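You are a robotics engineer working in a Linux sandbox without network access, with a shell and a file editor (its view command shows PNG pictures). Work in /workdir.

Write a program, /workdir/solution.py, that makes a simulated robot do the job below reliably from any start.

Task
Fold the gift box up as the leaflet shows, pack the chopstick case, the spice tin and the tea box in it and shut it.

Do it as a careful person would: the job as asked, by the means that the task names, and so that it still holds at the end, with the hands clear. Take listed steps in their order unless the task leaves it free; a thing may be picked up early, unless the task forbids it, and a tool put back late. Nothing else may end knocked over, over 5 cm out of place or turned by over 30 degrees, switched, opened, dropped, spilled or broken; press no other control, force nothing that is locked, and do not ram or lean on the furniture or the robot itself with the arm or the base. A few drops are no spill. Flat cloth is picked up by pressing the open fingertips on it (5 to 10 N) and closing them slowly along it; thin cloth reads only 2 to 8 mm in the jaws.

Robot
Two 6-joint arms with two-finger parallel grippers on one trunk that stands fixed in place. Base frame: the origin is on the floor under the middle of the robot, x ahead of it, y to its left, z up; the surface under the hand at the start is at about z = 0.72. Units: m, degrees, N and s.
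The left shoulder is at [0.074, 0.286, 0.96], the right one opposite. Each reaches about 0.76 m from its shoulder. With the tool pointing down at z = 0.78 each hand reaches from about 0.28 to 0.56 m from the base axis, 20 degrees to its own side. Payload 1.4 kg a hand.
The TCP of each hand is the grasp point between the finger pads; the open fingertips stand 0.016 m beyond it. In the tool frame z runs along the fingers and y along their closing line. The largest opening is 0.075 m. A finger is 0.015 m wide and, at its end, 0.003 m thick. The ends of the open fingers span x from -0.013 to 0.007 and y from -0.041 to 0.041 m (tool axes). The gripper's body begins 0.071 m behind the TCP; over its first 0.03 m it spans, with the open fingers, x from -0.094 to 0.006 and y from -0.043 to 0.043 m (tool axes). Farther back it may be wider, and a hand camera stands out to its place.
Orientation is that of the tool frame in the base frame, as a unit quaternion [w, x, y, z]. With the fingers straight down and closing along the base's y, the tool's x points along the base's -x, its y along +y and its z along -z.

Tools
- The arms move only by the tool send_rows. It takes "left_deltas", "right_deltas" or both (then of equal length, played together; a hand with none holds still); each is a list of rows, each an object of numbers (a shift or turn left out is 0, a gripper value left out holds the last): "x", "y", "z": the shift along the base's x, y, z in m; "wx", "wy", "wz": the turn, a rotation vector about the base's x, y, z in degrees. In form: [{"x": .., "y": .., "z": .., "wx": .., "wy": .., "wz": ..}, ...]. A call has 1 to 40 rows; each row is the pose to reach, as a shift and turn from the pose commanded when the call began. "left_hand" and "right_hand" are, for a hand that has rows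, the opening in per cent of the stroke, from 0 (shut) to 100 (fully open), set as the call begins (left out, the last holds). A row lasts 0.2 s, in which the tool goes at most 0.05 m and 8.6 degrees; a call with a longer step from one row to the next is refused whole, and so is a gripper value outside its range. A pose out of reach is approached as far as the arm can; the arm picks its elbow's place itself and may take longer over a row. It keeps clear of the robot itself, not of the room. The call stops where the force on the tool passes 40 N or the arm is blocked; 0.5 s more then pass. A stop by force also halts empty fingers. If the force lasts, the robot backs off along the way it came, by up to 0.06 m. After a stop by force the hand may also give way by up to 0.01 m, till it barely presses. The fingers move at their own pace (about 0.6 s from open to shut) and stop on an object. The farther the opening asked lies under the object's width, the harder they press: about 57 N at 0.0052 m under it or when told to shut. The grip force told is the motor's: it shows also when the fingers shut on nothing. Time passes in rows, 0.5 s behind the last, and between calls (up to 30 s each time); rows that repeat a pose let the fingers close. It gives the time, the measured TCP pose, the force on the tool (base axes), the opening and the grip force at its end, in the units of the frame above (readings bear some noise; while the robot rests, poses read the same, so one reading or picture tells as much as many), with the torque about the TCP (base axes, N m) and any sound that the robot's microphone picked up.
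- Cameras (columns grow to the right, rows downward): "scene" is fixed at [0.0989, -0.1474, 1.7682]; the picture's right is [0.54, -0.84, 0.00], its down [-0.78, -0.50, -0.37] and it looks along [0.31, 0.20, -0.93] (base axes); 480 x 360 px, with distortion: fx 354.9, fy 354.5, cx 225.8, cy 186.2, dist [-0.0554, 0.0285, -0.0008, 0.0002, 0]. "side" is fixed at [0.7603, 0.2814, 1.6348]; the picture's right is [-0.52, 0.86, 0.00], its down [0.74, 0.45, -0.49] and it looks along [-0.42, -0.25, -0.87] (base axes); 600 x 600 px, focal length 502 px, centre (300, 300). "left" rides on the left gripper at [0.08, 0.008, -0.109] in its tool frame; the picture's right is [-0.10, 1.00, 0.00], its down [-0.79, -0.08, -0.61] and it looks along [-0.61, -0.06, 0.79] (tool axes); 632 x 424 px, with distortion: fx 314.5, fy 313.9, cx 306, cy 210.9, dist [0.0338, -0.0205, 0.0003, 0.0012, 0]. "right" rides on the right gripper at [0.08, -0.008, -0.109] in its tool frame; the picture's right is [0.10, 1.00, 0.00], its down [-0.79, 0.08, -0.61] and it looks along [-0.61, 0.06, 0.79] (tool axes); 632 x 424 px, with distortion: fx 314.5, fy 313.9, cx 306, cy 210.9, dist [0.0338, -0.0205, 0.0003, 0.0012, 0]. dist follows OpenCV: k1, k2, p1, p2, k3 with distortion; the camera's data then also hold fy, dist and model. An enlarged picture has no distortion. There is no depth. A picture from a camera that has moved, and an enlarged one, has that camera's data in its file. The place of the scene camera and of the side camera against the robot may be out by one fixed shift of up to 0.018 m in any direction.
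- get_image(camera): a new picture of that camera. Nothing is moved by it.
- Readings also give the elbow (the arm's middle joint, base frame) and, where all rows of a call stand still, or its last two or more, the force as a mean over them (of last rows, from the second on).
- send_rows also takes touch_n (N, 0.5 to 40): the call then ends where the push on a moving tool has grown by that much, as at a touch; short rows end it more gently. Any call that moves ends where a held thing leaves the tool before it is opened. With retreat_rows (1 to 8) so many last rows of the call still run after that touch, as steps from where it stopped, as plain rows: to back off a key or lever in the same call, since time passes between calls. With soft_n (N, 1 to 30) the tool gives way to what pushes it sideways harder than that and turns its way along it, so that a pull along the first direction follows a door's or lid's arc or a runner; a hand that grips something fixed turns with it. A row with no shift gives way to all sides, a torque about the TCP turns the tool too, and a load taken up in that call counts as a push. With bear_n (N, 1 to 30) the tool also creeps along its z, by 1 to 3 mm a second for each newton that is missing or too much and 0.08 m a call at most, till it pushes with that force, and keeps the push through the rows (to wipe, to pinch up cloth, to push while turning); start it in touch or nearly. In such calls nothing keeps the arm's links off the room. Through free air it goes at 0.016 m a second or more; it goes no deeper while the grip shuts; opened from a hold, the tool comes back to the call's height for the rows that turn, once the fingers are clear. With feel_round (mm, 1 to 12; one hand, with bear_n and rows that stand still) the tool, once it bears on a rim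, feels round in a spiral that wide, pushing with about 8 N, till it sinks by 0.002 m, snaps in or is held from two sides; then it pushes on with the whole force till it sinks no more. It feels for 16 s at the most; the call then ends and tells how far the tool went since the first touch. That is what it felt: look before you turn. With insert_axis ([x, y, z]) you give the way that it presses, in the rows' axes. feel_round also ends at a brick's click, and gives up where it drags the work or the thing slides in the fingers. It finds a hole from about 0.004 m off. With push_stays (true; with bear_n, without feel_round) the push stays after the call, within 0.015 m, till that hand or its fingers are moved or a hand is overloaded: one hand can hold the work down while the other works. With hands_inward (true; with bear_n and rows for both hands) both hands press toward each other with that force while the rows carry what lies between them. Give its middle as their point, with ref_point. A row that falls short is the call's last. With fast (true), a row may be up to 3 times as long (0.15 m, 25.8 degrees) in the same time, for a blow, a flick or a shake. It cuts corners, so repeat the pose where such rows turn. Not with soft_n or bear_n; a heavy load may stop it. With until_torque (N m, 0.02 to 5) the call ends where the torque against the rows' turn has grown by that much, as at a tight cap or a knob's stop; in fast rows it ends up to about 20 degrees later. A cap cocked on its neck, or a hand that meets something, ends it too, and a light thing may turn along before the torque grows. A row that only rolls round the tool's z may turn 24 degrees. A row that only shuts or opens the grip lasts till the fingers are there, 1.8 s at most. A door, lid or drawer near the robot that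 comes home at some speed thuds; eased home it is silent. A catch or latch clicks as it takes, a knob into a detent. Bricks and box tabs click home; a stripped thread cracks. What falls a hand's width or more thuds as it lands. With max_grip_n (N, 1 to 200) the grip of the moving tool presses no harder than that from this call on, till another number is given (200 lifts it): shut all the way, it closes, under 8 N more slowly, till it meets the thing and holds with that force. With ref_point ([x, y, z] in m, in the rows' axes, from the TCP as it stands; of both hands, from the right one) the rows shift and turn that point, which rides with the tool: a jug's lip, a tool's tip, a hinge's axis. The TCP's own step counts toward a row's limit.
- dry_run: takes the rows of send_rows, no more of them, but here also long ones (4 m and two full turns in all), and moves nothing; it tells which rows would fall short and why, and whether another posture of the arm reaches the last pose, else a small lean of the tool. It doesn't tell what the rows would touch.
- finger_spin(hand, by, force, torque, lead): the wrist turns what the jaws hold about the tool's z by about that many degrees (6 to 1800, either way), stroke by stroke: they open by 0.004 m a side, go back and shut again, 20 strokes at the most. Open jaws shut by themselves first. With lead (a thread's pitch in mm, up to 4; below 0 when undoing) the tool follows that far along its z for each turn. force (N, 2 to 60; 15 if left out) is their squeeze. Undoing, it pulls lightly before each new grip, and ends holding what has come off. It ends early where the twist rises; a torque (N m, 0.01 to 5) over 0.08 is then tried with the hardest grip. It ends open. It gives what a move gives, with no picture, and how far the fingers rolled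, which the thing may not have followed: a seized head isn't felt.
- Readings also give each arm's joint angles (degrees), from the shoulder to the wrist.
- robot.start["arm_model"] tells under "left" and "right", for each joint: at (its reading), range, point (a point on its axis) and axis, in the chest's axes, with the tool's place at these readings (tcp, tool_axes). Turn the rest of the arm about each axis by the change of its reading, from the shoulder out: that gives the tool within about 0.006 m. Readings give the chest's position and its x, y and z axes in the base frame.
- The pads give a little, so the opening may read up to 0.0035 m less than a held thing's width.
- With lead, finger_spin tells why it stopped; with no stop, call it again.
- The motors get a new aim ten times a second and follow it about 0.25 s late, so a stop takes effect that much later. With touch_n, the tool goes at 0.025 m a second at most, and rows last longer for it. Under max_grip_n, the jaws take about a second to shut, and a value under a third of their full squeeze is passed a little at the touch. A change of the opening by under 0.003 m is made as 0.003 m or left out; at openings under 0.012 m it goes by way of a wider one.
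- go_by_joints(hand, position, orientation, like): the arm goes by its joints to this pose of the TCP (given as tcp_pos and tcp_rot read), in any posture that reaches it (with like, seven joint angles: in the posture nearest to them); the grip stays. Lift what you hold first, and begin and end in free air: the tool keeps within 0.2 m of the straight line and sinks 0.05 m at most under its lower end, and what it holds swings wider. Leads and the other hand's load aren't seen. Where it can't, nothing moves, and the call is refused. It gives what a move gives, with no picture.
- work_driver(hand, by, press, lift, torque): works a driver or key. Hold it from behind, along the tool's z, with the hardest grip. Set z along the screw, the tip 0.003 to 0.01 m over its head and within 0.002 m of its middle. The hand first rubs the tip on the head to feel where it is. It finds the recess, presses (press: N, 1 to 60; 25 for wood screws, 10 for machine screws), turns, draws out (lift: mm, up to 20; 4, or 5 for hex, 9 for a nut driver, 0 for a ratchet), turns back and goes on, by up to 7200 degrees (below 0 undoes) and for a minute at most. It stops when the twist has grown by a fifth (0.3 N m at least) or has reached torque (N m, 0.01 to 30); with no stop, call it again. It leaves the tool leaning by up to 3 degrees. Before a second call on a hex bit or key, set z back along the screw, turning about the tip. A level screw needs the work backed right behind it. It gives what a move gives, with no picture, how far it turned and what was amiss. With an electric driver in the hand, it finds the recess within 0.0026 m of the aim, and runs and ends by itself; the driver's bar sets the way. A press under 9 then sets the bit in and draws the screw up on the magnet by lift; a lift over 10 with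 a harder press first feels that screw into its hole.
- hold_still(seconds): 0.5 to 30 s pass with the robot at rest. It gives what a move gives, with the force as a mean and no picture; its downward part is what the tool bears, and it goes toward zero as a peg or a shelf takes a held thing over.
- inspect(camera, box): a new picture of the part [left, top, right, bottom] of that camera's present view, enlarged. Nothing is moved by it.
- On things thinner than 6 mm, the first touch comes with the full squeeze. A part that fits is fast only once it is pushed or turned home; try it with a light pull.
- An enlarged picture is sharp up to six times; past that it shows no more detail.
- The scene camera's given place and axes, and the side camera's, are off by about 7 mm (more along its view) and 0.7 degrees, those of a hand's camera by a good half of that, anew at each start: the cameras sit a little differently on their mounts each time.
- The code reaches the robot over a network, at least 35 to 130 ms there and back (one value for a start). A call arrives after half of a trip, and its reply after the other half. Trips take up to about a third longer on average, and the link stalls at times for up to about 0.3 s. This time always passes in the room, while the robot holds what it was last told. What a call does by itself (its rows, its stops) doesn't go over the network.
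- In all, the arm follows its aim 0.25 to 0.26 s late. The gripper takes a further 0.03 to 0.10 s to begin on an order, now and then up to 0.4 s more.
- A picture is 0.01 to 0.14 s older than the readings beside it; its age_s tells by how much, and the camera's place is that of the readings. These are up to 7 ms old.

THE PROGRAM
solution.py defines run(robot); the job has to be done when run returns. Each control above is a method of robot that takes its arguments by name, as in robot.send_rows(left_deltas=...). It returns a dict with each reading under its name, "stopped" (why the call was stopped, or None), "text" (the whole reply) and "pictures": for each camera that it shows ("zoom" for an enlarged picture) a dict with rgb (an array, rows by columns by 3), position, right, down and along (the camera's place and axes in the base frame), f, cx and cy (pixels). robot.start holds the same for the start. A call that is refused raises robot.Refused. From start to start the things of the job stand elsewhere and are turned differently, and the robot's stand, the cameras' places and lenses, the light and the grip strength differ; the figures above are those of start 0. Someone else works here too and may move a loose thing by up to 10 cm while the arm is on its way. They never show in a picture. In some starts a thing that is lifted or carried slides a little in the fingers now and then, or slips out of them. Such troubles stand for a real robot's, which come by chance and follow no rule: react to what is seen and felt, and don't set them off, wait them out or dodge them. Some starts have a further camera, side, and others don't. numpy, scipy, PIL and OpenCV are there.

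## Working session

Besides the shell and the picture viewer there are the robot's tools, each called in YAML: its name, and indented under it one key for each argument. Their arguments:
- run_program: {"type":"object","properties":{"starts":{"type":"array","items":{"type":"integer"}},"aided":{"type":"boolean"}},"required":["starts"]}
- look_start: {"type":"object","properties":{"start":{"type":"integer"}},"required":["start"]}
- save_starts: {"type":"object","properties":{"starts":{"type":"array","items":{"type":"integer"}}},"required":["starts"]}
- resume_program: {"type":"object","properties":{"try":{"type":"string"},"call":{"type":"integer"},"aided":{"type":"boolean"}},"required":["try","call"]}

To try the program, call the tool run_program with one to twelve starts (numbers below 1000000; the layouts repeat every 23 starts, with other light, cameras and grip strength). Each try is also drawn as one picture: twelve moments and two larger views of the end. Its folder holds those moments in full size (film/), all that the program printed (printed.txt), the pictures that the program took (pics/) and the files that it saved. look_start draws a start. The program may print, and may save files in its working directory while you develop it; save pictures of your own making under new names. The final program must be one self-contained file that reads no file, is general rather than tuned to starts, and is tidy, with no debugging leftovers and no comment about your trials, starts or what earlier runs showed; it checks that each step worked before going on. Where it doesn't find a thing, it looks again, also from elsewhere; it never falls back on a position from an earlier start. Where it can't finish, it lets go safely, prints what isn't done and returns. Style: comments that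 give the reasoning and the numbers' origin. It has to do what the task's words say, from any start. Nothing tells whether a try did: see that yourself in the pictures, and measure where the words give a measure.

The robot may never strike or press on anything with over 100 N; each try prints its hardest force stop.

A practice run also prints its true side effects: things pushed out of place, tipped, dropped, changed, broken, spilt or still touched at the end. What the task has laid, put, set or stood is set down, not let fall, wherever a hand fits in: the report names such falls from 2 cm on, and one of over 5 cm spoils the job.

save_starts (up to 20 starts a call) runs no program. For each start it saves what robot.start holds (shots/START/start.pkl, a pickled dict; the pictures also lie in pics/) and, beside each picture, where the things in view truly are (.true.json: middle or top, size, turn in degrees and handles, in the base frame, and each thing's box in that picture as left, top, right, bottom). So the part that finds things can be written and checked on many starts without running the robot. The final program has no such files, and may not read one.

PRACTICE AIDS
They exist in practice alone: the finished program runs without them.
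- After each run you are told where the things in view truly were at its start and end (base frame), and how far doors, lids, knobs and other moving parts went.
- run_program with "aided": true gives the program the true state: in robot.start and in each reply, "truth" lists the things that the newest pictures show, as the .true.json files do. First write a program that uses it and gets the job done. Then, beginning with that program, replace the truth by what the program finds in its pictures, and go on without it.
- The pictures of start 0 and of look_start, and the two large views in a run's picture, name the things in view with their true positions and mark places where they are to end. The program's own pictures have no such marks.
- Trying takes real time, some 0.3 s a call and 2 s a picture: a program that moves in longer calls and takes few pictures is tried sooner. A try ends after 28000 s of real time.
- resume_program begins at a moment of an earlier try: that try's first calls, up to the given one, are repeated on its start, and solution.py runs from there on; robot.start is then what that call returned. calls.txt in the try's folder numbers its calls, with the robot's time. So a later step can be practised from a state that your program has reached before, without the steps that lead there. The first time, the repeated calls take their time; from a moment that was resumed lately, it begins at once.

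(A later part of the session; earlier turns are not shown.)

run_program:
  starts: [1020,1021,1022,1023,1024,1025,1029,1030,1031,1032,1033,1012]

```text
start 1020: the program ran to its end; ended at 1145 s after 498 calls; force stops 0; side effects: none; picture: runs/116_start1020/film.png
truly, at the start (base frame, m): gift box middle [0.478, 0.076, 0.721], turned -72.0 degrees; chopstick case middle [0.542, 0.48, 0.728], turned -37.0 degrees; gift box inside top [0.482, 0.078, 0.722], turned -72.0 degrees; spice tin middle [0.408, -0.256, 0.729], turned -64.0 degrees; tea box middle [0.666, -0.179, 0.729], turned 104.0 degrees; gift box left front ear middle [0.363, 0.159, 0.721], turned to -0.0 degrees (shut 90.0, open 0.0); gift box left outer wall middle [0.441, 0.193, 0.721], turned to -0.0 degrees (shut 90.0, open 0.0); gift box left wall top middle [0.431, 0.225, 0.721], turned to 0.0 degrees (shut 90.0, open 0.0); gift box left inner wall middle [0.421, 0.256, 0.721], turned to 0.0 degrees (shut 90.0, open 0.0); gift box right front ear middle [0.431, -0.057, 0.721], turned to -0.0 degrees (shut 90.0, open 0.0); gift box front wall middle [0.395, 0.05, 0.721], turned to 0.0 degrees (shut 90.0, open 0.0); gift box left back ear middle [0.525, 0.21, 0.721], turned to 0.0 degrees (shut 90.0, open 0.0); gift box right inner wall middle [0.535, -0.103, 0.721], turned to 0.0 degrees (shut 90.0, open 0.0); gift box right wall top middle [0.525, -0.072, 0.721], turned to 0.0 degrees (shut 90.0, open 0.0); gift box right outer wall middle [0.515, -0.04, 0.721], turned to -0.0 degrees (shut 90.0, open 0.0); gift box back wall middle [0.561, 0.103, 0.721], turned to -0.0 degrees (shut 90.0, open 0.0)
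truly, at the end (base frame, m): gift box middle [0.412, -0.001, 0.721], turned -85.0 degrees; chopstick case middle [0.42, 0.004, 0.748], turned -86.0 degrees; gift box inside top [0.416, 0.0, 0.722], turned -85.0 degrees; tea box middle [0.417, -0.032, 0.731], turned -176.0 degrees
truly, parts that move: gift box left front ear turns from 90 (shut) to 0 (open) degrees: -0 at the start, -18.7 to 166.3 on the way, 89.5 at the end; gift box left outer wall turns from 90 (shut) to 0 (open) degrees: -0 at the start, -0 to 90.4 on the way, 89.6 at the end; gift box left wall top turns from 90 (shut) to 0 (open) degrees: 0 at the start, 0 to 103.8 on the way, 90 at the end; gift box left inner wall turns from 90 (shut) to 0 (open) degrees: 0 at the start, 0 to 108.6 on the way, 90.2 at the end; gift box right front ear turns from 90 (shut) to 0 (open) degrees: -0 at the start, -18.7 to 166.1 on the way, 89.5 at the end; gift box front wall turns from 90 (shut) to 0 (open) degrees: 0 at the start, 0 to 148.9 on the way, 89.4 at the end; gift box left back ear turns from 90 (shut) to 0 (open) degrees: 0 at the start, -2.5 to 155.7 on the way, 89.5 at the end; gift box right inner wall turns from 90 (shut) to 0 (open) degrees: 0 at the start, 0 to 108.5 on the way, 91.8 at the end
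The box is folded, packed and shut.

start 1021: the program ran to its end; ended at 1228 s after 529 calls; force stops 0; side effects: none; picture: runs/116_start1021/film.png
truly, at the start (base frame, m): gift box middle [0.379, 0.047, 0.721], turned -126.0 degrees; chopstick case middle [0.343, 0.406, 0.728], turned 27.0 degrees; gift box inside top [0.382, 0.045, 0.722], turned -126.0 degrees; spice tin middle [0.344, -0.327, 0.729], turned -81.0 degrees; tea box middle [0.45, -0.306, 0.729], turned 99.0 degrees; gift box right back ear middle [0.381, -0.095, 0.721], turned to 0.0 degrees (shut 90.0, open 0.0); gift box right lid wing middle [0.457, -0.141, 0.721], turned to 0.0 degrees (shut 90.0, open 0.0); gift box right wall top middle [0.287, -0.078, 0.721], turned to 0.0 degrees (shut 90.0, open 0.0); gift box right inner wall middle [0.268, -0.105, 0.721], turned to 0.0 degrees (shut 90.0, open 0.0); gift box right outer wall middle [0.307, -0.052, 0.721], turned to -0.0 degrees (shut 90.0, open 0.0); gift box front wall middle [0.309, 0.098, 0.721], turned to 0.0 degrees (shut 90.0, open 0.0); gift box left front ear middle [0.377, 0.189, 0.721], turned to -0.0 degrees (shut 90.0, open 0.0); gift box back wall middle [0.449, -0.004, 0.721], turned to -0.0 degrees (shut 90.0, open 0.0); gift box lid middle [0.519, -0.055, 0.721], turned to -0.0 degrees (shut 90.0, open 0.0); gift box right front ear middle [0.243, 0.006, 0.721], turned to -0.0 degrees (shut 90.0, open 0.0); gift box left outer wall middle [0.451, 0.146, 0.721], turned to -0.0 degrees (shut 90.0, open 0.0)
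truly, at the end (base frame, m): gift box middle [0.419, 0.001, 0.721], turned -90.0 degrees; chopstick case middle [0.427, 0.003, 0.748], turned -90.0 degrees; gift box inside top [0.423, 0.001, 0.722], turned -90.0 degrees; spice tin middle [0.425, 0.033, 0.731], turned 0.0 degrees; tea box middle [0.422, -0.029, 0.731], turned 179.0 degrees
truly, parts that move: gift box right back ear turns from 90 (shut) to 0 (open) degrees: 0 at the start, -5.8 to 157.3 on the way, 89.5 at the end; gift box right lid wing turns from 90 (shut) to 0 (open) degrees: 0 at the start, 0 to 167.5 on the way, 92.4 at the end; gift box right wall top turns from 90 (shut) to 0 (open) degrees: 0 at the start, 0 to 103.8 on the way, 87.5 at the end; gift box right inner wall turns from 90 (shut) to 0 (open) degrees: 0 at the start, 0 to 104 on the way, 92.5 at the end; gift box right outer wall turns from 90 (shut) to 0 (open) degrees: -0 at the start, -0.3 to 90.4 on the way, 89.6 at the end; gift box front wall turns from 90 (shut) to 0 (open) degrees: 0 at the start, 0 to 148.5 on the way, 89.4 at the end; gift box left front ear turns from 90 (shut) to 0 (open) degrees: -0 at the start, -17.5 to 167.1 on the way, 89.5 at the end; gift box back wall turns from 90 (shut) to 0 (open) degrees: -0 at the start, -0.1 to 142.3 on the way, 90.7 at the end
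side: the box has been moved
The box is folded, packed and shut.

start 1022: the program ran to its end; ended at 1185 s after 537 calls; force stops 0; side effects: none; picture: runs/116_start1022/film.png
truly, at the start (base frame, m): gift box middle [0.474, -0.096, 0.721], turned 132.0 degrees; chopstick case middle [0.57, 0.223, 0.728], turned 109.0 degrees; gift box inside top [0.471, -0.098, 0.722], turned 132.0 degrees; spice tin middle [0.398, -0.384, 0.729], turned -124.0 degrees; tea box middle [0.522, -0.33, 0.729], turned -179.0 degrees; gift box right inner wall middle [0.347, 0.043, 0.721], turned to 0.0 degrees (shut 90.0, open 0.0); gift box right wall top middle [0.369, 0.019, 0.721], turned to 0.0 degrees (shut 90.0, open 0.0); gift box tuck flap middle [0.285, -0.268, 0.721], turned to -0.0 degrees (shut 90.0, open 0.0); gift box right outer wall middle [0.391, -0.006, 0.721], turned to -0.0 degrees (shut 90.0, open 0.0); gift box lid middle [0.346, -0.212, 0.721], turned to -0.0 degrees (shut 90.0, open 0.0); gift box right back ear middle [0.334, -0.07, 0.721], turned to 0.0 degrees (shut 90.0, open 0.0); gift box right lid wing middle [0.274, -0.135, 0.721], turned to 0.0 degrees (shut 90.0, open 0.0); gift box left lid wing middle [0.417, -0.291, 0.721], turned to 0.0 degrees (shut 90.0, open 0.0); gift box back wall middle [0.41, -0.154, 0.721], turned to -0.0 degrees (shut 90.0, open 0.0); gift box right front ear middle [0.46, 0.045, 0.721], turned to -0.0 degrees (shut 90.0, open 0.0); gift box left back ear middle [0.487, -0.237, 0.721], turned to 0.0 degrees (shut 90.0, open 0.0)
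truly, at the end (base frame, m): gift box middle [0.405, 0.006, 0.721], turned -88.0 degrees; chopstick case middle [0.414, 0.003, 0.748], turned 91.0 degrees; gift box inside top [0.409, 0.006, 0.722], turned -88.0 degrees; spice tin middle [0.407, 0.034, 0.731], turned -177.0 degrees; tea box middle [0.412, -0.028, 0.731], turned -178.0 degrees
truly, parts that move: gift box right inner wall turns from 90 (shut) to 0 (open) degrees: 0 at the start, 0 to 107.1 on the way, 93 at the end; gift box right wall top turns from 90 (shut) to 0 (open) degrees: 0 at the start, 0 to 103.7 on the way, 87 at the end; gift box tuck flap turns from 90 (shut) to 0 (open) degrees: -0 at the start, -0 to 121.8 on the way, 88.1 at the end; gift box right outer wall turns from 90 (shut) to 0 (open) degrees: -0 at the start, -0 to 90.4 on the way, 89.6 at the end; gift box lid turns from 90 (shut) to 0 (open) degrees: -0 at the start, -24.6 to 91.5 on the way, 91.5 at the end; gift box right back ear turns from 90 (shut) to 0 (open) degrees: 0 at the start, -5.7 to 158.6 on the way, 89.5 at the end; gift box right lid wing turns from 90 (shut) to 0 (open) degrees: 0 at the start, 0 to 168.9 on the way, 92.4 at the end; gift box left lid wing turns from 90 (shut) to 0 (open) degrees: 0 at the start, -4.6 to 167.7 on the way, 92.6 at the end
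edges: the chopstick case has been moved
The box is folded, packed and shut.

start 1023: the program ran to its end; ended at 1221 s after 542 calls; force stops 0; side effects: none; picture: runs/116_start1023/film.png
truly, at the start (base frame, m): gift box middle [0.335, -0.051, 0.721], turned -114.0 degrees; chopstick case middle [0.411, 0.206, 0.728], turned 32.0 degrees; gift box inside top [0.339, -0.053, 0.722], turned -114.0 degrees; spice tin middle [0.272, -0.389, 0.729], turned 155.0 degrees; tea box middle [0.513, -0.355, 0.729], turned -96.0 degrees; gift box right inner wall middle [0.258, -0.223, 0.721], turned to 0.0 degrees (shut 90.0, open 0.0); gift box left front ear middle [0.303, 0.087, 0.721], turned to -0.0 degrees (shut 90.0, open 0.0); gift box right wall top middle [0.272, -0.193, 0.721], turned to 0.0 degrees (shut 90.0, open 0.0); gift box front wall middle [0.256, -0.016, 0.721], turned to 0.0 degrees (shut 90.0, open 0.0); gift box right outer wall middle [0.285, -0.163, 0.721], turned to -0.0 degrees (shut 90.0, open 0.0); gift box right back ear middle [0.367, -0.19, 0.721], turned to 0.0 degrees (shut 90.0, open 0.0); gift box left outer wall middle [0.385, 0.06, 0.721], turned to -0.0 degrees (shut 90.0, open 0.0); gift box left wall top middle [0.398, 0.09, 0.721], turned to 0.0 degrees (shut 90.0, open 0.0); gift box right lid wing middle [0.451, -0.219, 0.721], turned to 0.0 degrees (shut 90.0, open 0.0); gift box left inner wall middle [0.412, 0.12, 0.721], turned to 0.0 degrees (shut 90.0, open 0.0); gift box right front ear middle [0.211, -0.12, 0.721], turned to -0.0 degrees (shut 90.0, open 0.0)
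truly, at the end (base frame, m): gift box middle [0.413, 0.003, 0.721], turned -89.0 degrees; chopstick case middle [0.422, 0.004, 0.748], turned -89.0 degrees; gift box inside top [0.417, 0.003, 0.722], turned -89.0 degrees; tea box middle [0.418, -0.03, 0.731], turned -179.0 degrees
truly, parts that move: gift box right inner wall turns from 90 (shut) to 0 (open) degrees: 0 at the start, 0 to 108.1 on the way, 90.7 at the end; gift box left front ear turns from 90 (shut) to 0 (open) degrees: -0 at the start, -11.3 to 166.8 on the way, 89.5 at the end; gift box right wall top turns from 90 (shut) to 0 (open) degrees: 0 at the start, 0 to 103.7 on the way, 89.3 at the end; gift box front wall turns from 90 (shut) to 0 (open) degrees: 0 at the start, 0 to 146.3 on the way, 89.4 at the end; gift box right outer wall turns from 90 (shut) to 0 (open) degrees: -0 at the start, -0.1 to 90.4 on the way, 89.6 at the end; gift box right back ear turns from 90 (shut) to 0 (open) degrees: 0 at the start, -3.6 to 157.3 on the way, 89.5 at the end; gift box left outer wall turns from 90 (shut) to 0 (open) degrees: -0 at the start, -0 to 90.4 on the way, 89.6 at the end; gift box left wall top turns from 90 (shut) to 0 (open) degrees: 0 at the start, 0 to 100.7 on the way, 89.2 at the end
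The box is folded, packed and shut.

start 1024: the program ran to its end; ended at 1184 s after 515 calls; force stops 0; side effects: none; picture: runs/116_start1024/film.png
truly, at the start (base frame, m): gift box middle [0.37, -0.077, 0.721], turned -56.0 degrees; chopstick case middle [0.542, 0.229, 0.728], turned 83.0 degrees; gift box inside top [0.374, -0.075, 0.722], turned -56.0 degrees; spice tin middle [0.322, -0.391, 0.729], turned -104.0 degrees; tea box middle [0.43, -0.335, 0.729], turned -4.0 degrees; gift box left wall top middle [0.283, 0.052, 0.721], turned to 0.0 degrees (shut 90.0, open 0.0); gift box left outer wall middle [0.302, 0.024, 0.721], turned to -0.0 degrees (shut 90.0, open 0.0); gift box left inner wall middle [0.265, 0.079, 0.721], turned to 0.0 degrees (shut 90.0, open 0.0); gift box left front ear middle [0.236, -0.031, 0.721], turned to -0.0 degrees (shut 90.0, open 0.0); gift box left back ear middle [0.377, 0.065, 0.721], turned to 0.0 degrees (shut 90.0, open 0.0); gift box front wall middle [0.299, -0.126, 0.721], turned to 0.0 degrees (shut 90.0, open 0.0); gift box right front ear middle [0.363, -0.219, 0.721], turned to -0.0 degrees (shut 90.0, open 0.0); gift box back wall middle [0.442, -0.028, 0.721], turned to -0.0 degrees (shut 90.0, open 0.0); gift box left lid wing middle [0.455, 0.108, 0.721], turned to 0.0 degrees (shut 90.0, open 0.0); gift box right wall top middle [0.457, -0.206, 0.721], turned to 0.0 degrees (shut 90.0, open 0.0); gift box right outer wall middle [0.439, -0.178, 0.721], turned to -0.0 degrees (shut 90.0, open 0.0)
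truly, at the end (base frame, m): gift box middle [0.421, 0.001, 0.721], turned -96.0 degrees; chopstick case middle [0.428, 0.0, 0.748], turned -96.0 degrees; gift box inside top [0.425, 0.001, 0.722], turned -96.0 degrees; spice tin middle [0.429, 0.03, 0.731], turned -6.0 degrees; tea box middle [0.421, -0.031, 0.731], turned -6.0 degrees
truly, parts that move: gift box left wall top turns from 90 (shut) to 0 (open) degrees: 0 at the start, 0 to 103.8 on the way, 89.7 at the end; gift box left outer wall turns from 90 (shut) to 0 (open) degrees: -0 at the start, -0 to 90.4 on the way, 89.6 at the end; gift box left inner wall turns from 90 (shut) to 0 (open) degrees: 0 at the start, 0 to 108.2 on the way, 90.5 at the end; gift box left front ear turns from 90 (shut) to 0 (open) degrees: -0 at the start, -11.4 to 168.4 on the way, 89.5 at the end; gift box left back ear turns from 90 (shut) to 0 (open) degrees: 0 at the start, -4 to 155.2 on the way, 89.5 at the end; gift box front wall turns from 90 (shut) to 0 (open) degrees: 0 at the start, 0 to 146.4 on the way, 89.4 at the end; gift box right front ear turns from 90 (shut) to 0 (open) degrees: -0 at the start, -11.4 to 165.5 on the way, 89.5 at the end; gift box back wall turns from 90 (shut) to 0 (open) degrees: -0 at the start, -0.1 to 140.9 on the way, 90.7 at the end
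The box is folded, packed and shut.

start 1025: the program ran to its end; ended at 1255 s after 561 calls; force stops 0; side effects: none; picture: runs/116_start1025/film.png
truly, at the start (base frame, m): gift box middle [0.473, 0.07, 0.721], turned 106.0 degrees; chopstick case middle [0.357, 0.334, 0.728], turned -50.0 degrees; gift box inside top [0.469, 0.069, 0.722], turned 106.0 degrees; spice tin middle [0.283, -0.224, 0.729], turned -137.0 degrees; tea box middle [0.487, -0.273, 0.729], turned -11.0 degrees; gift box left lid wing middle [0.335, -0.08, 0.721], turned to 0.0 degrees (shut 90.0, open 0.0); gift box left back ear middle [0.423, -0.062, 0.721], turned to 0.0 degrees (shut 90.0, open 0.0); gift box left inner wall middle [0.526, -0.11, 0.721], turned to 0.0 degrees (shut 90.0, open 0.0); gift box left wall top middle [0.516, -0.079, 0.721], turned to 0.0 degrees (shut 90.0, open 0.0); gift box right lid wing middle [0.276, 0.123, 0.721], turned to 0.0 degrees (shut 90.0, open 0.0); gift box left outer wall middle [0.507, -0.047, 0.721], turned to -0.0 degrees (shut 90.0, open 0.0); gift box lid middle [0.307, 0.022, 0.721], turned to -0.0 degrees (shut 90.0, open 0.0); gift box right back ear middle [0.359, 0.155, 0.721], turned to 0.0 degrees (shut 90.0, open 0.0); gift box back wall middle [0.389, 0.046, 0.721], turned to -0.0 degrees (shut 90.0, open 0.0); gift box tuck flap middle [0.227, -0.001, 0.721], turned to -0.0 degrees (shut 90.0, open 0.0); gift box right outer wall middle [0.439, 0.187, 0.721], turned to -0.0 degrees (shut 90.0, open 0.0)
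truly, at the end (base frame, m): gift box middle [0.411, -0.01, 0.721], turned -100.0 degrees; chopstick case middle [0.422, -0.013, 0.748], turned -100.0 degrees; gift box inside top [0.415, -0.011, 0.722], turned -100.0 degrees; spice tin middle [0.42, 0.017, 0.731], turned 171.0 degrees; tea box middle [0.414, -0.044, 0.731], turned -9.0 degrees
truly, parts that move: gift box left lid wing turns from 90 (shut) to 0 (open) degrees: 0 at the start, -5.5 to 168.4 on the way, 93.2 at the end; gift box left back ear turns from 90 (shut) to 0 (open) degrees: 0 at the start, -3.6 to 156.5 on the way, 89.5 at the end; gift box left inner wall turns from 90 (shut) to 0 (open) degrees: 0 at the start, -0.4 to 106.8 on the way, 92.9 at the end; gift box left wall top turns from 90 (shut) to 0 (open) degrees: 0 at the start, -0.2 to 103.7 on the way, 87.2 at the end; gift box right lid wing turns from 90 (shut) to 0 (open) degrees: 0 at the start, 0 to 169.6 on the way, 93.9 at the end; gift box left outer wall turns from 90 (shut) to 0 (open) degrees: -0 at the start, -0 to 90.4 on the way, 89.6 at the end; gift box lid turns from 90 (shut) to 0 (open) degrees: -0 at the start, -23.4 to 91.5 on the way, 91.5 at the end; gift box right back ear turns from 90 (shut) to 0 (open) degrees: 0 at the start, -3.6 to 157.8 on the way, 89.5 at the end
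The box is folded, packed and shut.

start 1029: the program ran to its end; ended at 1266 s after 557 calls; force stops 0; side effects: none; picture: runs/116_start1029/film.png
truly, at the start (base frame, m): gift box middle [0.356, -0.08, 0.721], turned -104.0 degrees; chopstick case middle [0.443, 0.253, 0.728], turned 35.0 degrees; gift box inside top [0.36, -0.081, 0.722], turned -104.0 degrees; spice tin middle [0.333, -0.368, 0.729], turned 173.0 degrees; tea box middle [0.506, -0.264, 0.731], turned 145.0 degrees; gift box left front ear middle [0.301, 0.05, 0.721], turned to -0.0 degrees (shut 90.0, open 0.0); gift box left outer wall middle [0.386, 0.039, 0.721], turned to -0.0 degrees (shut 90.0, open 0.0); gift box left wall top middle [0.394, 0.071, 0.721], turned to 0.0 degrees (shut 90.0, open 0.0); gift box left inner wall middle [0.402, 0.103, 0.721], turned to 0.0 degrees (shut 90.0, open 0.0); gift box front wall middle [0.272, -0.059, 0.721], turned to 0.0 degrees (shut 90.0, open 0.0); gift box left back ear middle [0.466, 0.009, 0.721], turned to 0.0 degrees (shut 90.0, open 0.0); gift box back wall middle [0.441, -0.101, 0.721], turned to -0.0 degrees (shut 90.0, open 0.0); gift box left lid wing middle [0.551, -0.019, 0.721], turned to 0.0 degrees (shut 90.0, open 0.0); gift box right front ear middle [0.246, -0.169, 0.721], turned to -0.0 degrees (shut 90.0, open 0.0); gift box right outer wall middle [0.327, -0.198, 0.721], turned to 0.0 degrees (shut 90.0, open 0.0); gift box lid middle [0.524, -0.121, 0.721], turned to -0.0 degrees (shut 90.0, open 0.0)
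truly, at the end (base frame, m): gift box middle [0.422, 0.0, 0.721], turned -84.0 degrees; chopstick case middle [0.433, 0.002, 0.748], turned -83.0 degrees; gift box inside top [0.426, 0.001, 0.722], turned -84.0 degrees; spice tin middle [0.428, 0.03, 0.731], turned -173.0 degrees; tea box middle [0.432, -0.033, 0.731], turned -173.0 degrees
truly, parts that move: gift box left front ear turns from 90 (shut) to 0 (open) degrees: -0 at the start, -12.2 to 168.4 on the way, 89.5 at the end; gift box left outer wall turns from 90 (shut) to 0 (open) degrees: -0 at the start, -0 to 90.4 on the way, 89.6 at the end; gift box left wall top turns from 90 (shut) to 0 (open) degrees: 0 at the start, 0 to 103.7 on the way, 88.4 at the end; gift box left inner wall turns from 90 (shut) to 0 (open) degrees: 0 at the start, 0 to 105.9 on the way, 91.7 at the end; gift box front wall turns from 90 (shut) to 0 (open) degrees: 0 at the start, 0 to 146.7 on the way, 89.4 at the end; gift box left back ear turns from 90 (shut) to 0 (open) degrees: 0 at the start, -4.8 to 155.6 on the way, 89.5 at the end; gift box back wall turns from 90 (shut) to 0 (open) degrees: -0 at the start, -0 to 141.6 on the way, 90.7 at the end; gift box left lid wing turns from 90 (shut) to 0 (open) degrees: 0 at the start, -1.1 to 168.7 on the way, 92.8 at the end
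The box is folded, packed and shut.

start 1030: the program ran to its end; ended at 223 s after 147 calls; force stops 0; side effects: none; picture: runs/116_start1030/film.png
truly, at the start (base frame, m): gift box middle [0.56, -0.128, 0.721], turned 73.0 degrees; chopstick case middle [0.484, 0.2, 0.728], turned -4.0 degrees; gift box inside top [0.556, -0.127, 0.722], turned 73.0 degrees; spice tin middle [0.41, -0.491, 0.729], turned 117.0 degrees; tea box middle [0.38, -0.299, 0.729], turned -9.0 degrees; gift box tuck flap middle [0.315, -0.054, 0.721], turned to -0.0 degrees (shut 90.0, open 0.0); gift box lid middle [0.394, -0.078, 0.721], turned to -0.0 degrees (shut 90.0, open 0.0); gift box right lid wing middle [0.424, 0.024, 0.721], turned to 0.0 degrees (shut 90.0, open 0.0); gift box left lid wing middle [0.362, -0.178, 0.721], turned to 0.0 degrees (shut 90.0, open 0.0); gift box left back ear middle [0.445, -0.211, 0.721], turned to 0.0 degrees (shut 90.0, open 0.0); gift box back wall middle [0.476, -0.102, 0.721], turned to -0.0 degrees (shut 90.0, open 0.0); gift box right back ear middle [0.511, 0.005, 0.721], turned to 0.0 degrees (shut 90.0, open 0.0); gift box left inner wall middle [0.505, -0.308, 0.721], turned to 0.0 degrees (shut 90.0, open 0.0); gift box left wall top middle [0.515, -0.276, 0.721], turned to 0.0 degrees (shut 90.0, open 0.0); gift box left outer wall middle [0.524, -0.244, 0.721], turned to -0.0 degrees (shut 90.0, open 0.0); gift box right outer wall middle [0.595, -0.011, 0.721], turned to -0.0 degrees (shut 90.0, open 0.0)
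truly, at the end (base frame, m): gift box middle [0.56, -0.128, 0.721], turned 73.0 degrees; chopstick case middle [0.487, 0.259, 0.734], turned 0.0 degrees; gift box inside top [0.556, -0.127, 0.722], turned 73.0 degrees; spice tin middle [0.41, -0.491, 0.729], turned 117.0 degrees; tea box middle [0.498, -0.443, 0.729], turned 0.0 degrees; gift box left inner wall middle [0.505, -0.308, 0.721], turned to 0.0 degrees (shut 90.0, open 0.0); gift box left wall top middle [0.515, -0.276, 0.721], turned to 0.0 degrees (shut 90.0, open 0.0); gift box left lid wing middle [0.362, -0.178, 0.721], turned to 0.0 degrees (shut 90.0, open 0.0); gift box left back ear middle [0.445, -0.211, 0.721], turned to 0.0 degrees (shut 90.0, open 0.0); gift box left outer wall middle [0.524, -0.244, 0.721], turned to -0.0 degrees (shut 90.0, open 0.0)
truly, parts that move: gift box tuck flap turns from 90 (shut) to 0 (open) degrees: -0 at the start, -0 to -0 on the way, -0 at the end; gift box lid turns from 90 (shut) to 0 (open) degrees: -0 at the start, -0 to -0 on the way, -0 at the end; gift box right lid wing turns from 90 (shut) to 0 (open) degrees: 0 at the start, 0 to 0 on the way, 0 at the end; gift box left lid wing turns from 90 (shut) to 0 (open) degrees: 0 at the start, 0 to 0 on the way, 0 at the end; gift box left back ear turns from 90 (shut) to 0 (open) degrees: 0 at the start, 0 to 0 on the way, 0 at the end; gift box back wall turns from 90 (shut) to 0 (open) degrees: -0 at the start, -0 to -0 on the way, -0 at the end; gift box right back ear turns from 90 (shut) to 0 (open) degrees: 0 at the start, 0 to 0 on the way, 0 at the end; gift box left inner wall turns from 90 (shut) to 0 (open) degrees: 0 at the start, 0 to 0 on the way, 0 at the end
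edges: stopped in row 8 (left hand): the held thing left the tool; the commanded pose is now the measured one
edges: the chopstick case has been moved
edges: the chopstick case was not caught
edges: the chopstick case was not caught
edges: the chopstick case was not caught
Not done: raise the ends of the flat box; fold up the front and the back wall; fold in the left ears; fold in the right ears; roll in the right side wall; roll in the left side wall; pack the spice tin; pack the tea box; pack the chopstick case; clear the way for the flaps; fold the right wing; fold the left wing; fold the tuck flap; shut the lid

start 1031: the program ran to its end; ended at 1214 s after 514 calls; force stops 0; side effects: none; picture: runs/116_start1031/film.png
truly, at the start (base frame, m): gift box middle [0.493, 0.026, 0.721], turned 26.0 degrees; chopstick case middle [0.583, 0.291, 0.728], turned 78.0 degrees; gift box inside top [0.492, 0.029, 0.722], turned 26.0 degrees; spice tin middle [0.465, -0.256, 0.729], turned -12.0 degrees; tea box middle [0.563, -0.457, 0.729], turned -132.0 degrees; gift box left back ear middle [0.354, 0.054, 0.721], turned to 0.0 degrees (shut 90.0, open 0.0); gift box left lid wing middle [0.322, 0.137, 0.721], turned to 0.0 degrees (shut 90.0, open 0.0); gift box left outer wall middle [0.383, -0.027, 0.721], turned to -0.0 degrees (shut 90.0, open 0.0); gift box left wall top middle [0.353, -0.042, 0.721], turned to -0.0 degrees (shut 90.0, open 0.0); gift box back wall middle [0.455, 0.104, 0.721], turned to -0.0 degrees (shut 90.0, open 0.0); gift box lid middle [0.418, 0.182, 0.721], turned to -0.0 degrees (shut 90.0, open 0.0); gift box left inner wall middle [0.324, -0.056, 0.721], turned to -0.0 degrees (shut 90.0, open 0.0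); gift box left front ear middle [0.429, -0.1, 0.721], turned to -0.0 degrees (shut 90.0, open 0.0); gift box tuck flap middle [0.382, 0.256, 0.721], turned to -0.0 degrees (shut 90.0, open 0.0); gift box right lid wing middle [0.513, 0.229, 0.721], turned to 0.0 degrees (shut 90.0, open 0.0); gift box right back ear middle [0.558, 0.152, 0.721], turned to 0.0 degrees (shut 90.0, open 0.0)
truly, at the end (base frame, m): gift box middle [0.403, 0.0, 0.721], turned -90.0 degrees; chopstick case middle [0.413, 0.002, 0.748], turned -90.0 degrees; gift box inside top [0.407, 0.0, 0.722], turned -90.0 degrees; spice tin middle [0.406, 0.028, 0.731], turned 0.0 degrees; tea box middle [0.405, -0.033, 0.731], turned -180.0 degrees
truly, parts that move: gift box left back ear turns from 90 (shut) to 0 (open) degrees: 0 at the start, -3.6 to 155.2 on the way, 89.5 at the end; gift box left lid wing turns from 90 (shut) to 0 (open) degrees: 0 at the start, 0 to 170.2 on the way, 94.1 at the end; gift box left outer wall turns from 90 (shut) to 0 (open) degrees: -0 at the start, -0 to 90.4 on the way, 89.6 at the end; gift box left wall top turns from 90 (shut) to 0 (open) degrees: -0 at the start, -0 to 103.8 on the way, 87.7 at the end; gift box back wall turns from 90 (shut) to 0 (open) degrees: -0 at the start, -0 to 140.5 on the way, 90.7 at the end; gift box lid turns from 90 (shut) to 0 (open) degrees: -0 at the start, -22.4 to 91.5 on the way, 91.5 at the end; gift box left inner wall turns from 90 (shut) to 0 (open) degrees: -0 at the start, -0 to 103.9 on the way, 92.4 at the end; gift box left front ear turns from 90 (shut) to 0 (open) degrees: -0 at the start, -18.4 to 168.5 on the way, 89.5 at the end
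The box is folded, packed and shut.

start 1032: the program ran to its end; ended at 1274 s after 545 calls; force stops 0; side effects: none; picture: runs/116_start1032/film.png
truly, at the start (base frame, m): gift box middle [0.353, -0.133, 0.721], turned -75.0 degrees; chopstick case middle [0.654, 0.159, 0.728], turned -76.0 degrees; gift box inside top [0.357, -0.132, 0.722], turned -75.0 degrees; spice tin middle [0.437, -0.413, 0.729], turned 156.0 degrees; tea box middle [0.589, -0.31, 0.729], turned -28.0 degrees; gift box left wall top middle [0.313, 0.017, 0.721], turned to 0.0 degrees (shut 90.0, open 0.0); gift box left outer wall middle [0.322, -0.015, 0.721], turned to -0.0 degrees (shut 90.0, open 0.0); gift box left front ear middle [0.242, -0.046, 0.721], turned to -0.0 degrees (shut 90.0, open 0.0); gift box left inner wall middle [0.305, 0.049, 0.721], turned to 0.0 degrees (shut 90.0, open 0.0); gift box right front ear middle [0.3, -0.265, 0.721], turned to -0.0 degrees (shut 90.0, open 0.0); gift box left back ear middle [0.407, -0.002, 0.721], turned to 0.0 degrees (shut 90.0, open 0.0); gift box right wall top middle [0.393, -0.283, 0.721], turned to 0.0 degrees (shut 90.0, open 0.0); gift box right outer wall middle [0.385, -0.251, 0.721], turned to -0.0 degrees (shut 90.0, open 0.0); gift box right inner wall middle [0.402, -0.315, 0.721], turned to 0.0 degrees (shut 90.0, open 0.0); gift box front wall middle [0.269, -0.156, 0.721], turned to 0.0 degrees (shut 90.0, open 0.0); gift box back wall middle [0.437, -0.111, 0.721], turned to -0.0 degrees (shut 90.0, open 0.0)
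truly, at the end (base frame, m): gift box middle [0.424, 0.004, 0.721], turned -88.0 degrees; chopstick case middle [0.431, 0.004, 0.748], turned -88.0 degrees; spice tin middle [0.426, 0.033, 0.731], turned -178.0 degrees; tea box middle [0.424, -0.028, 0.731], turned 2.0 degrees
truly, parts that move: gift box left wall top turns from 90 (shut) to 0 (open) degrees: 0 at the start, 0 to 101.1 on the way, 89.4 at the end; gift box left outer wall turns from 90 (shut) to 0 (open) degrees: -0 at the start, -0 to 90.4 on the way, 89.6 at the end; gift box left front ear turns from 90 (shut) to 0 (open) degrees: -0 at the start, -14.2 to 166.1 on the way, 89.5 at the end; gift box left inner wall turns from 90 (shut) to 0 (open) degrees: 0 at the start, -0.1 to 107.1 on the way, 90.7 at the end; gift box right front ear turns from 90 (shut) to 0 (open) degrees: -0 at the start, -14.2 to 165.7 on the way, 89.5 at the end; gift box left back ear turns from 90 (shut) to 0 (open) degrees: 0 at the start, -3.4 to 157.4 on the way, 89.5 at the end; gift box right wall top turns from 90 (shut) to 0 (open) degrees: 0 at the start, -0.1 to 103.7 on the way, 87.8 at the end; gift box right outer wall turns from 90 (shut) to 0 (open) degrees: -0 at the start, -0 to 90.4 on the way, 89.6 at the end
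The box is folded, packed and shut.

start 1033: the program ran to its end; ended at 1198 s after 525 calls; force stops 0; side effects: none; picture: runs/116_start1033/film.png
truly, at the start (base frame, m): gift box middle [0.54, 0.059, 0.721], turned 128.0 degrees; chopstick case middle [0.501, 0.291, 0.728], turned -93.0 degrees; gift box inside top [0.536, 0.057, 0.722], turned 128.0 degrees; spice tin middle [0.696, -0.336, 0.729], turned -138.0 degrees; tea box middle [0.465, -0.262, 0.729], turned 93.0 degrees; gift box right lid wing middle [0.337, 0.037, 0.721], turned to 0.0 degrees (shut 90.0, open 0.0); gift box right back ear middle [0.403, 0.097, 0.721], turned to 0.0 degrees (shut 90.0, open 0.0); gift box right wall top middle [0.445, 0.182, 0.721], turned to 0.0 degrees (shut 90.0, open 0.0); gift box right inner wall middle [0.425, 0.208, 0.721], turned to 0.0 degrees (shut 90.0, open 0.0); gift box right outer wall middle [0.465, 0.156, 0.721], turned to -0.0 degrees (shut 90.0, open 0.0); gift box lid middle [0.403, -0.046, 0.721], turned to -0.0 degrees (shut 90.0, open 0.0); gift box back wall middle [0.471, 0.006, 0.721], turned to -0.0 degrees (shut 90.0, open 0.0); gift box tuck flap middle [0.337, -0.097, 0.721], turned to -0.0 degrees (shut 90.0, open 0.0); gift box right front ear middle [0.538, 0.201, 0.721], turned to -0.0 degrees (shut 90.0, open 0.0); gift box left lid wing middle [0.467, -0.131, 0.721], turned to 0.0 degrees (shut 90.0, open 0.0); gift box left back ear middle [0.541, -0.082, 0.721], turned to 0.0 degrees (shut 90.0, open 0.0)
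truly, at the end (base frame, m): gift box middle [0.403, -0.005, 0.721], turned -94.0 degrees; chopstick case middle [0.411, -0.002, 0.748], turned 86.0 degrees; gift box inside top [0.407, -0.005, 0.722], turned -94.0 degrees; spice tin middle [0.411, 0.025, 0.731], turned 177.0 degrees; tea box middle [0.408, -0.035, 0.731], turned -5.0 degrees
truly, parts that move: gift box right lid wing turns from 90 (shut) to 0 (open) degrees: 0 at the start, 0 to 169.4 on the way, 94.2 at the end; gift box right back ear turns from 90 (shut) to 0 (open) degrees: 0 at the start, -5.6 to 156.6 on the way, 89.5 at the end; gift box right wall top turns from 90 (shut) to 0 (open) degrees: 0 at the start, 0 to 103.8 on the way, 87.5 at the end; gift box right inner wall turns from 90 (shut) to 0 (open) degrees: 0 at the start, 0 to 107.8 on the way, 92.6 at the end; gift box right outer wall turns from 90 (shut) to 0 (open) degrees: -0 at the start, -0.1 to 90.4 on the way, 89.6 at the end; gift box lid turns from 90 (shut) to 0 (open) degrees: -0 at the start, -24 to 91.5 on the way, 91.5 at the end; gift box back wall turns from 90 (shut) to 0 (open) degrees: -0 at the start, -0 to 142.1 on the way, 90.7 at the end; gift box tuck flap turns from 90 (shut) to 0 (open) degrees: -0 at the start, -0 to 121.3 on the way, 88.1 at the end
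The box is folded, packed and shut.

start 1012: the program ran to its end; ended at 1114 s after 490 calls; force stops 0; side effects: none; picture: runs/116_start1012/film.png
truly, at the start (base frame, m): gift box middle [0.45, -0.078, 0.721], turned 14.0 degrees; chopstick case middle [0.241, 0.301, 0.728], turned 122.0 degrees; gift box inside top [0.449, -0.075, 0.722], turned 14.0 degrees; spice tin middle [0.323, -0.272, 0.729], turned -18.0 degrees; tea box middle [0.417, -0.412, 0.729], turned -19.0 degrees; gift box left lid wing middle [0.306, 0.066, 0.721], turned to 0.0 degrees (shut 90.0, open 0.0); gift box left back ear middle [0.32, -0.022, 0.721], turned to 0.0 degrees (shut 90.0, open 0.0); gift box left front ear middle [0.36, -0.188, 0.721], turned to -0.0 degrees (shut 90.0, open 0.0); gift box left inner wall middle [0.267, -0.123, 0.721], turned to 0.0 degrees (shut 90.0, open 0.0); gift box left wall top middle [0.299, -0.115, 0.721], turned to 0.0 degrees (shut 90.0, open 0.0); gift box left outer wall middle [0.331, -0.107, 0.721], turned to -0.0 degrees (shut 90.0, open 0.0); gift box lid middle [0.409, 0.09, 0.721], turned to -0.0 degrees (shut 90.0, open 0.0); gift box back wall middle [0.429, 0.006, 0.721], turned to -0.0 degrees (shut 90.0, open 0.0); gift box tuck flap middle [0.389, 0.17, 0.721], turned to -0.0 degrees (shut 90.0, open 0.0); gift box front wall middle [0.471, -0.163, 0.721], turned to 0.0 degrees (shut 90.0, open 0.0); gift box right lid wing middle [0.512, 0.116, 0.721], turned to 0.0 degrees (shut 90.0, open 0.0)
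truly, at the end (base frame, m): gift box middle [0.409, -0.013, 0.721], turned -95.0 degrees; chopstick case middle [0.419, -0.012, 0.748], turned 85.0 degrees; gift box inside top [0.413, -0.013, 0.722], turned -95.0 degrees; spice tin middle [0.414, 0.018, 0.731], turned -5.0 degrees; tea box middle [0.412, -0.043, 0.731], turned -5.0 degrees
truly, parts that move: gift box left lid wing turns from 90 (shut) to 0 (open) degrees: 0 at the start, 0 to 172 on the way, 95 at the end; gift box left back ear turns from 90 (shut) to 0 (open) degrees: 0 at the start, -5.4 to 156.8 on the way, 89.5 at the end; gift box left front ear turns from 90 (shut) to 0 (open) degrees: -0 at the start, -18.3 to 166.9 on the way, 89.5 at the end; gift box left inner wall turns from 90 (shut) to 0 (open) degrees: 0 at the start, 0 to 105.5 on the way, 91.6 at the end; gift box left wall top turns from 90 (shut) to 0 (open) degrees: 0 at the start, 0 to 103.8 on the way, 88.6 at the end; gift box left outer wall turns from 90 (shut) to 0 (open) degrees: -0 at the start, -0 to 90.4 on the way, 89.6 at the end; gift box lid turns from 90 (shut) to 0 (open) degrees: -0 at the start, -24.9 to 91.5 on the way, 91.5 at the end; gift box back wall turns from 90 (shut) to 0 (open) degrees: -0 at the start, -0 to 142 on the way, 90.7 at the end
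The box is folded, packed and shut.
```

```bash
cd /workdir; ls runs/116_start1030; sed -n '62,90p' runs/116_start1030/calls.txt | cut -c1-110; ls runs/116_start1030/pics | grep png | tail -22 | tr '\n' ' '; ls runs/116_start1030/film
```

```text
calls.txt
film
film.png
pics
printed.txt
solution.py
62 109.4 s send_rows
63 112.5 s send_rows
64 112.8 s inspect
65 113.0 s inspect
66 113.3 s inspect
67 117.5 s send_rows
68 117.6 s inspect
69 117.8 s get_image
70 119.0 s send_rows
71 120.5 s send_rows
72 121.7 s send_rows
73 122.9 s send_rows
74 124.1 s send_rows
75 125.4 s send_rows
76 129.0 s send_rows
77 130.1 s send_rows
78 132.1 s send_rows
79 133.7 s send_rows
80 134.9 s send_rows
81 138.5 s send_rows
82 138.6 s inspect
83 138.8 s get_image
84 139.0 s inspect
85 139.2 s inspect
86 139.4 s inspect
87 143.6 s send_rows
88 143.8 s inspect
89 143.9 s get_image
90 145.1 s send_rows
103_zoom.png 104_zoom.png 106_zoom.png 107_left.png 114_zoom.png 115_zoom.png 116_zoom.png 117_zoom.png 120_zoom.png 121_left.png 135_zoom.png 136_zoom.png 137_zoom.png 138_zoom.png 140_zoom.png 141_left.png 154_zoom.png 155_zoom.png 156_zoom.png 157_zoom.png 159_zoom.png 160_left.png 00_0s.png
01_5s.png
02_19s.png
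03_45s.png
04_63s.png
05_88s.png
06_98s.png
07_117s.png
08_139s.png
09_168s.png
10_199s.png
11_223s.png
```

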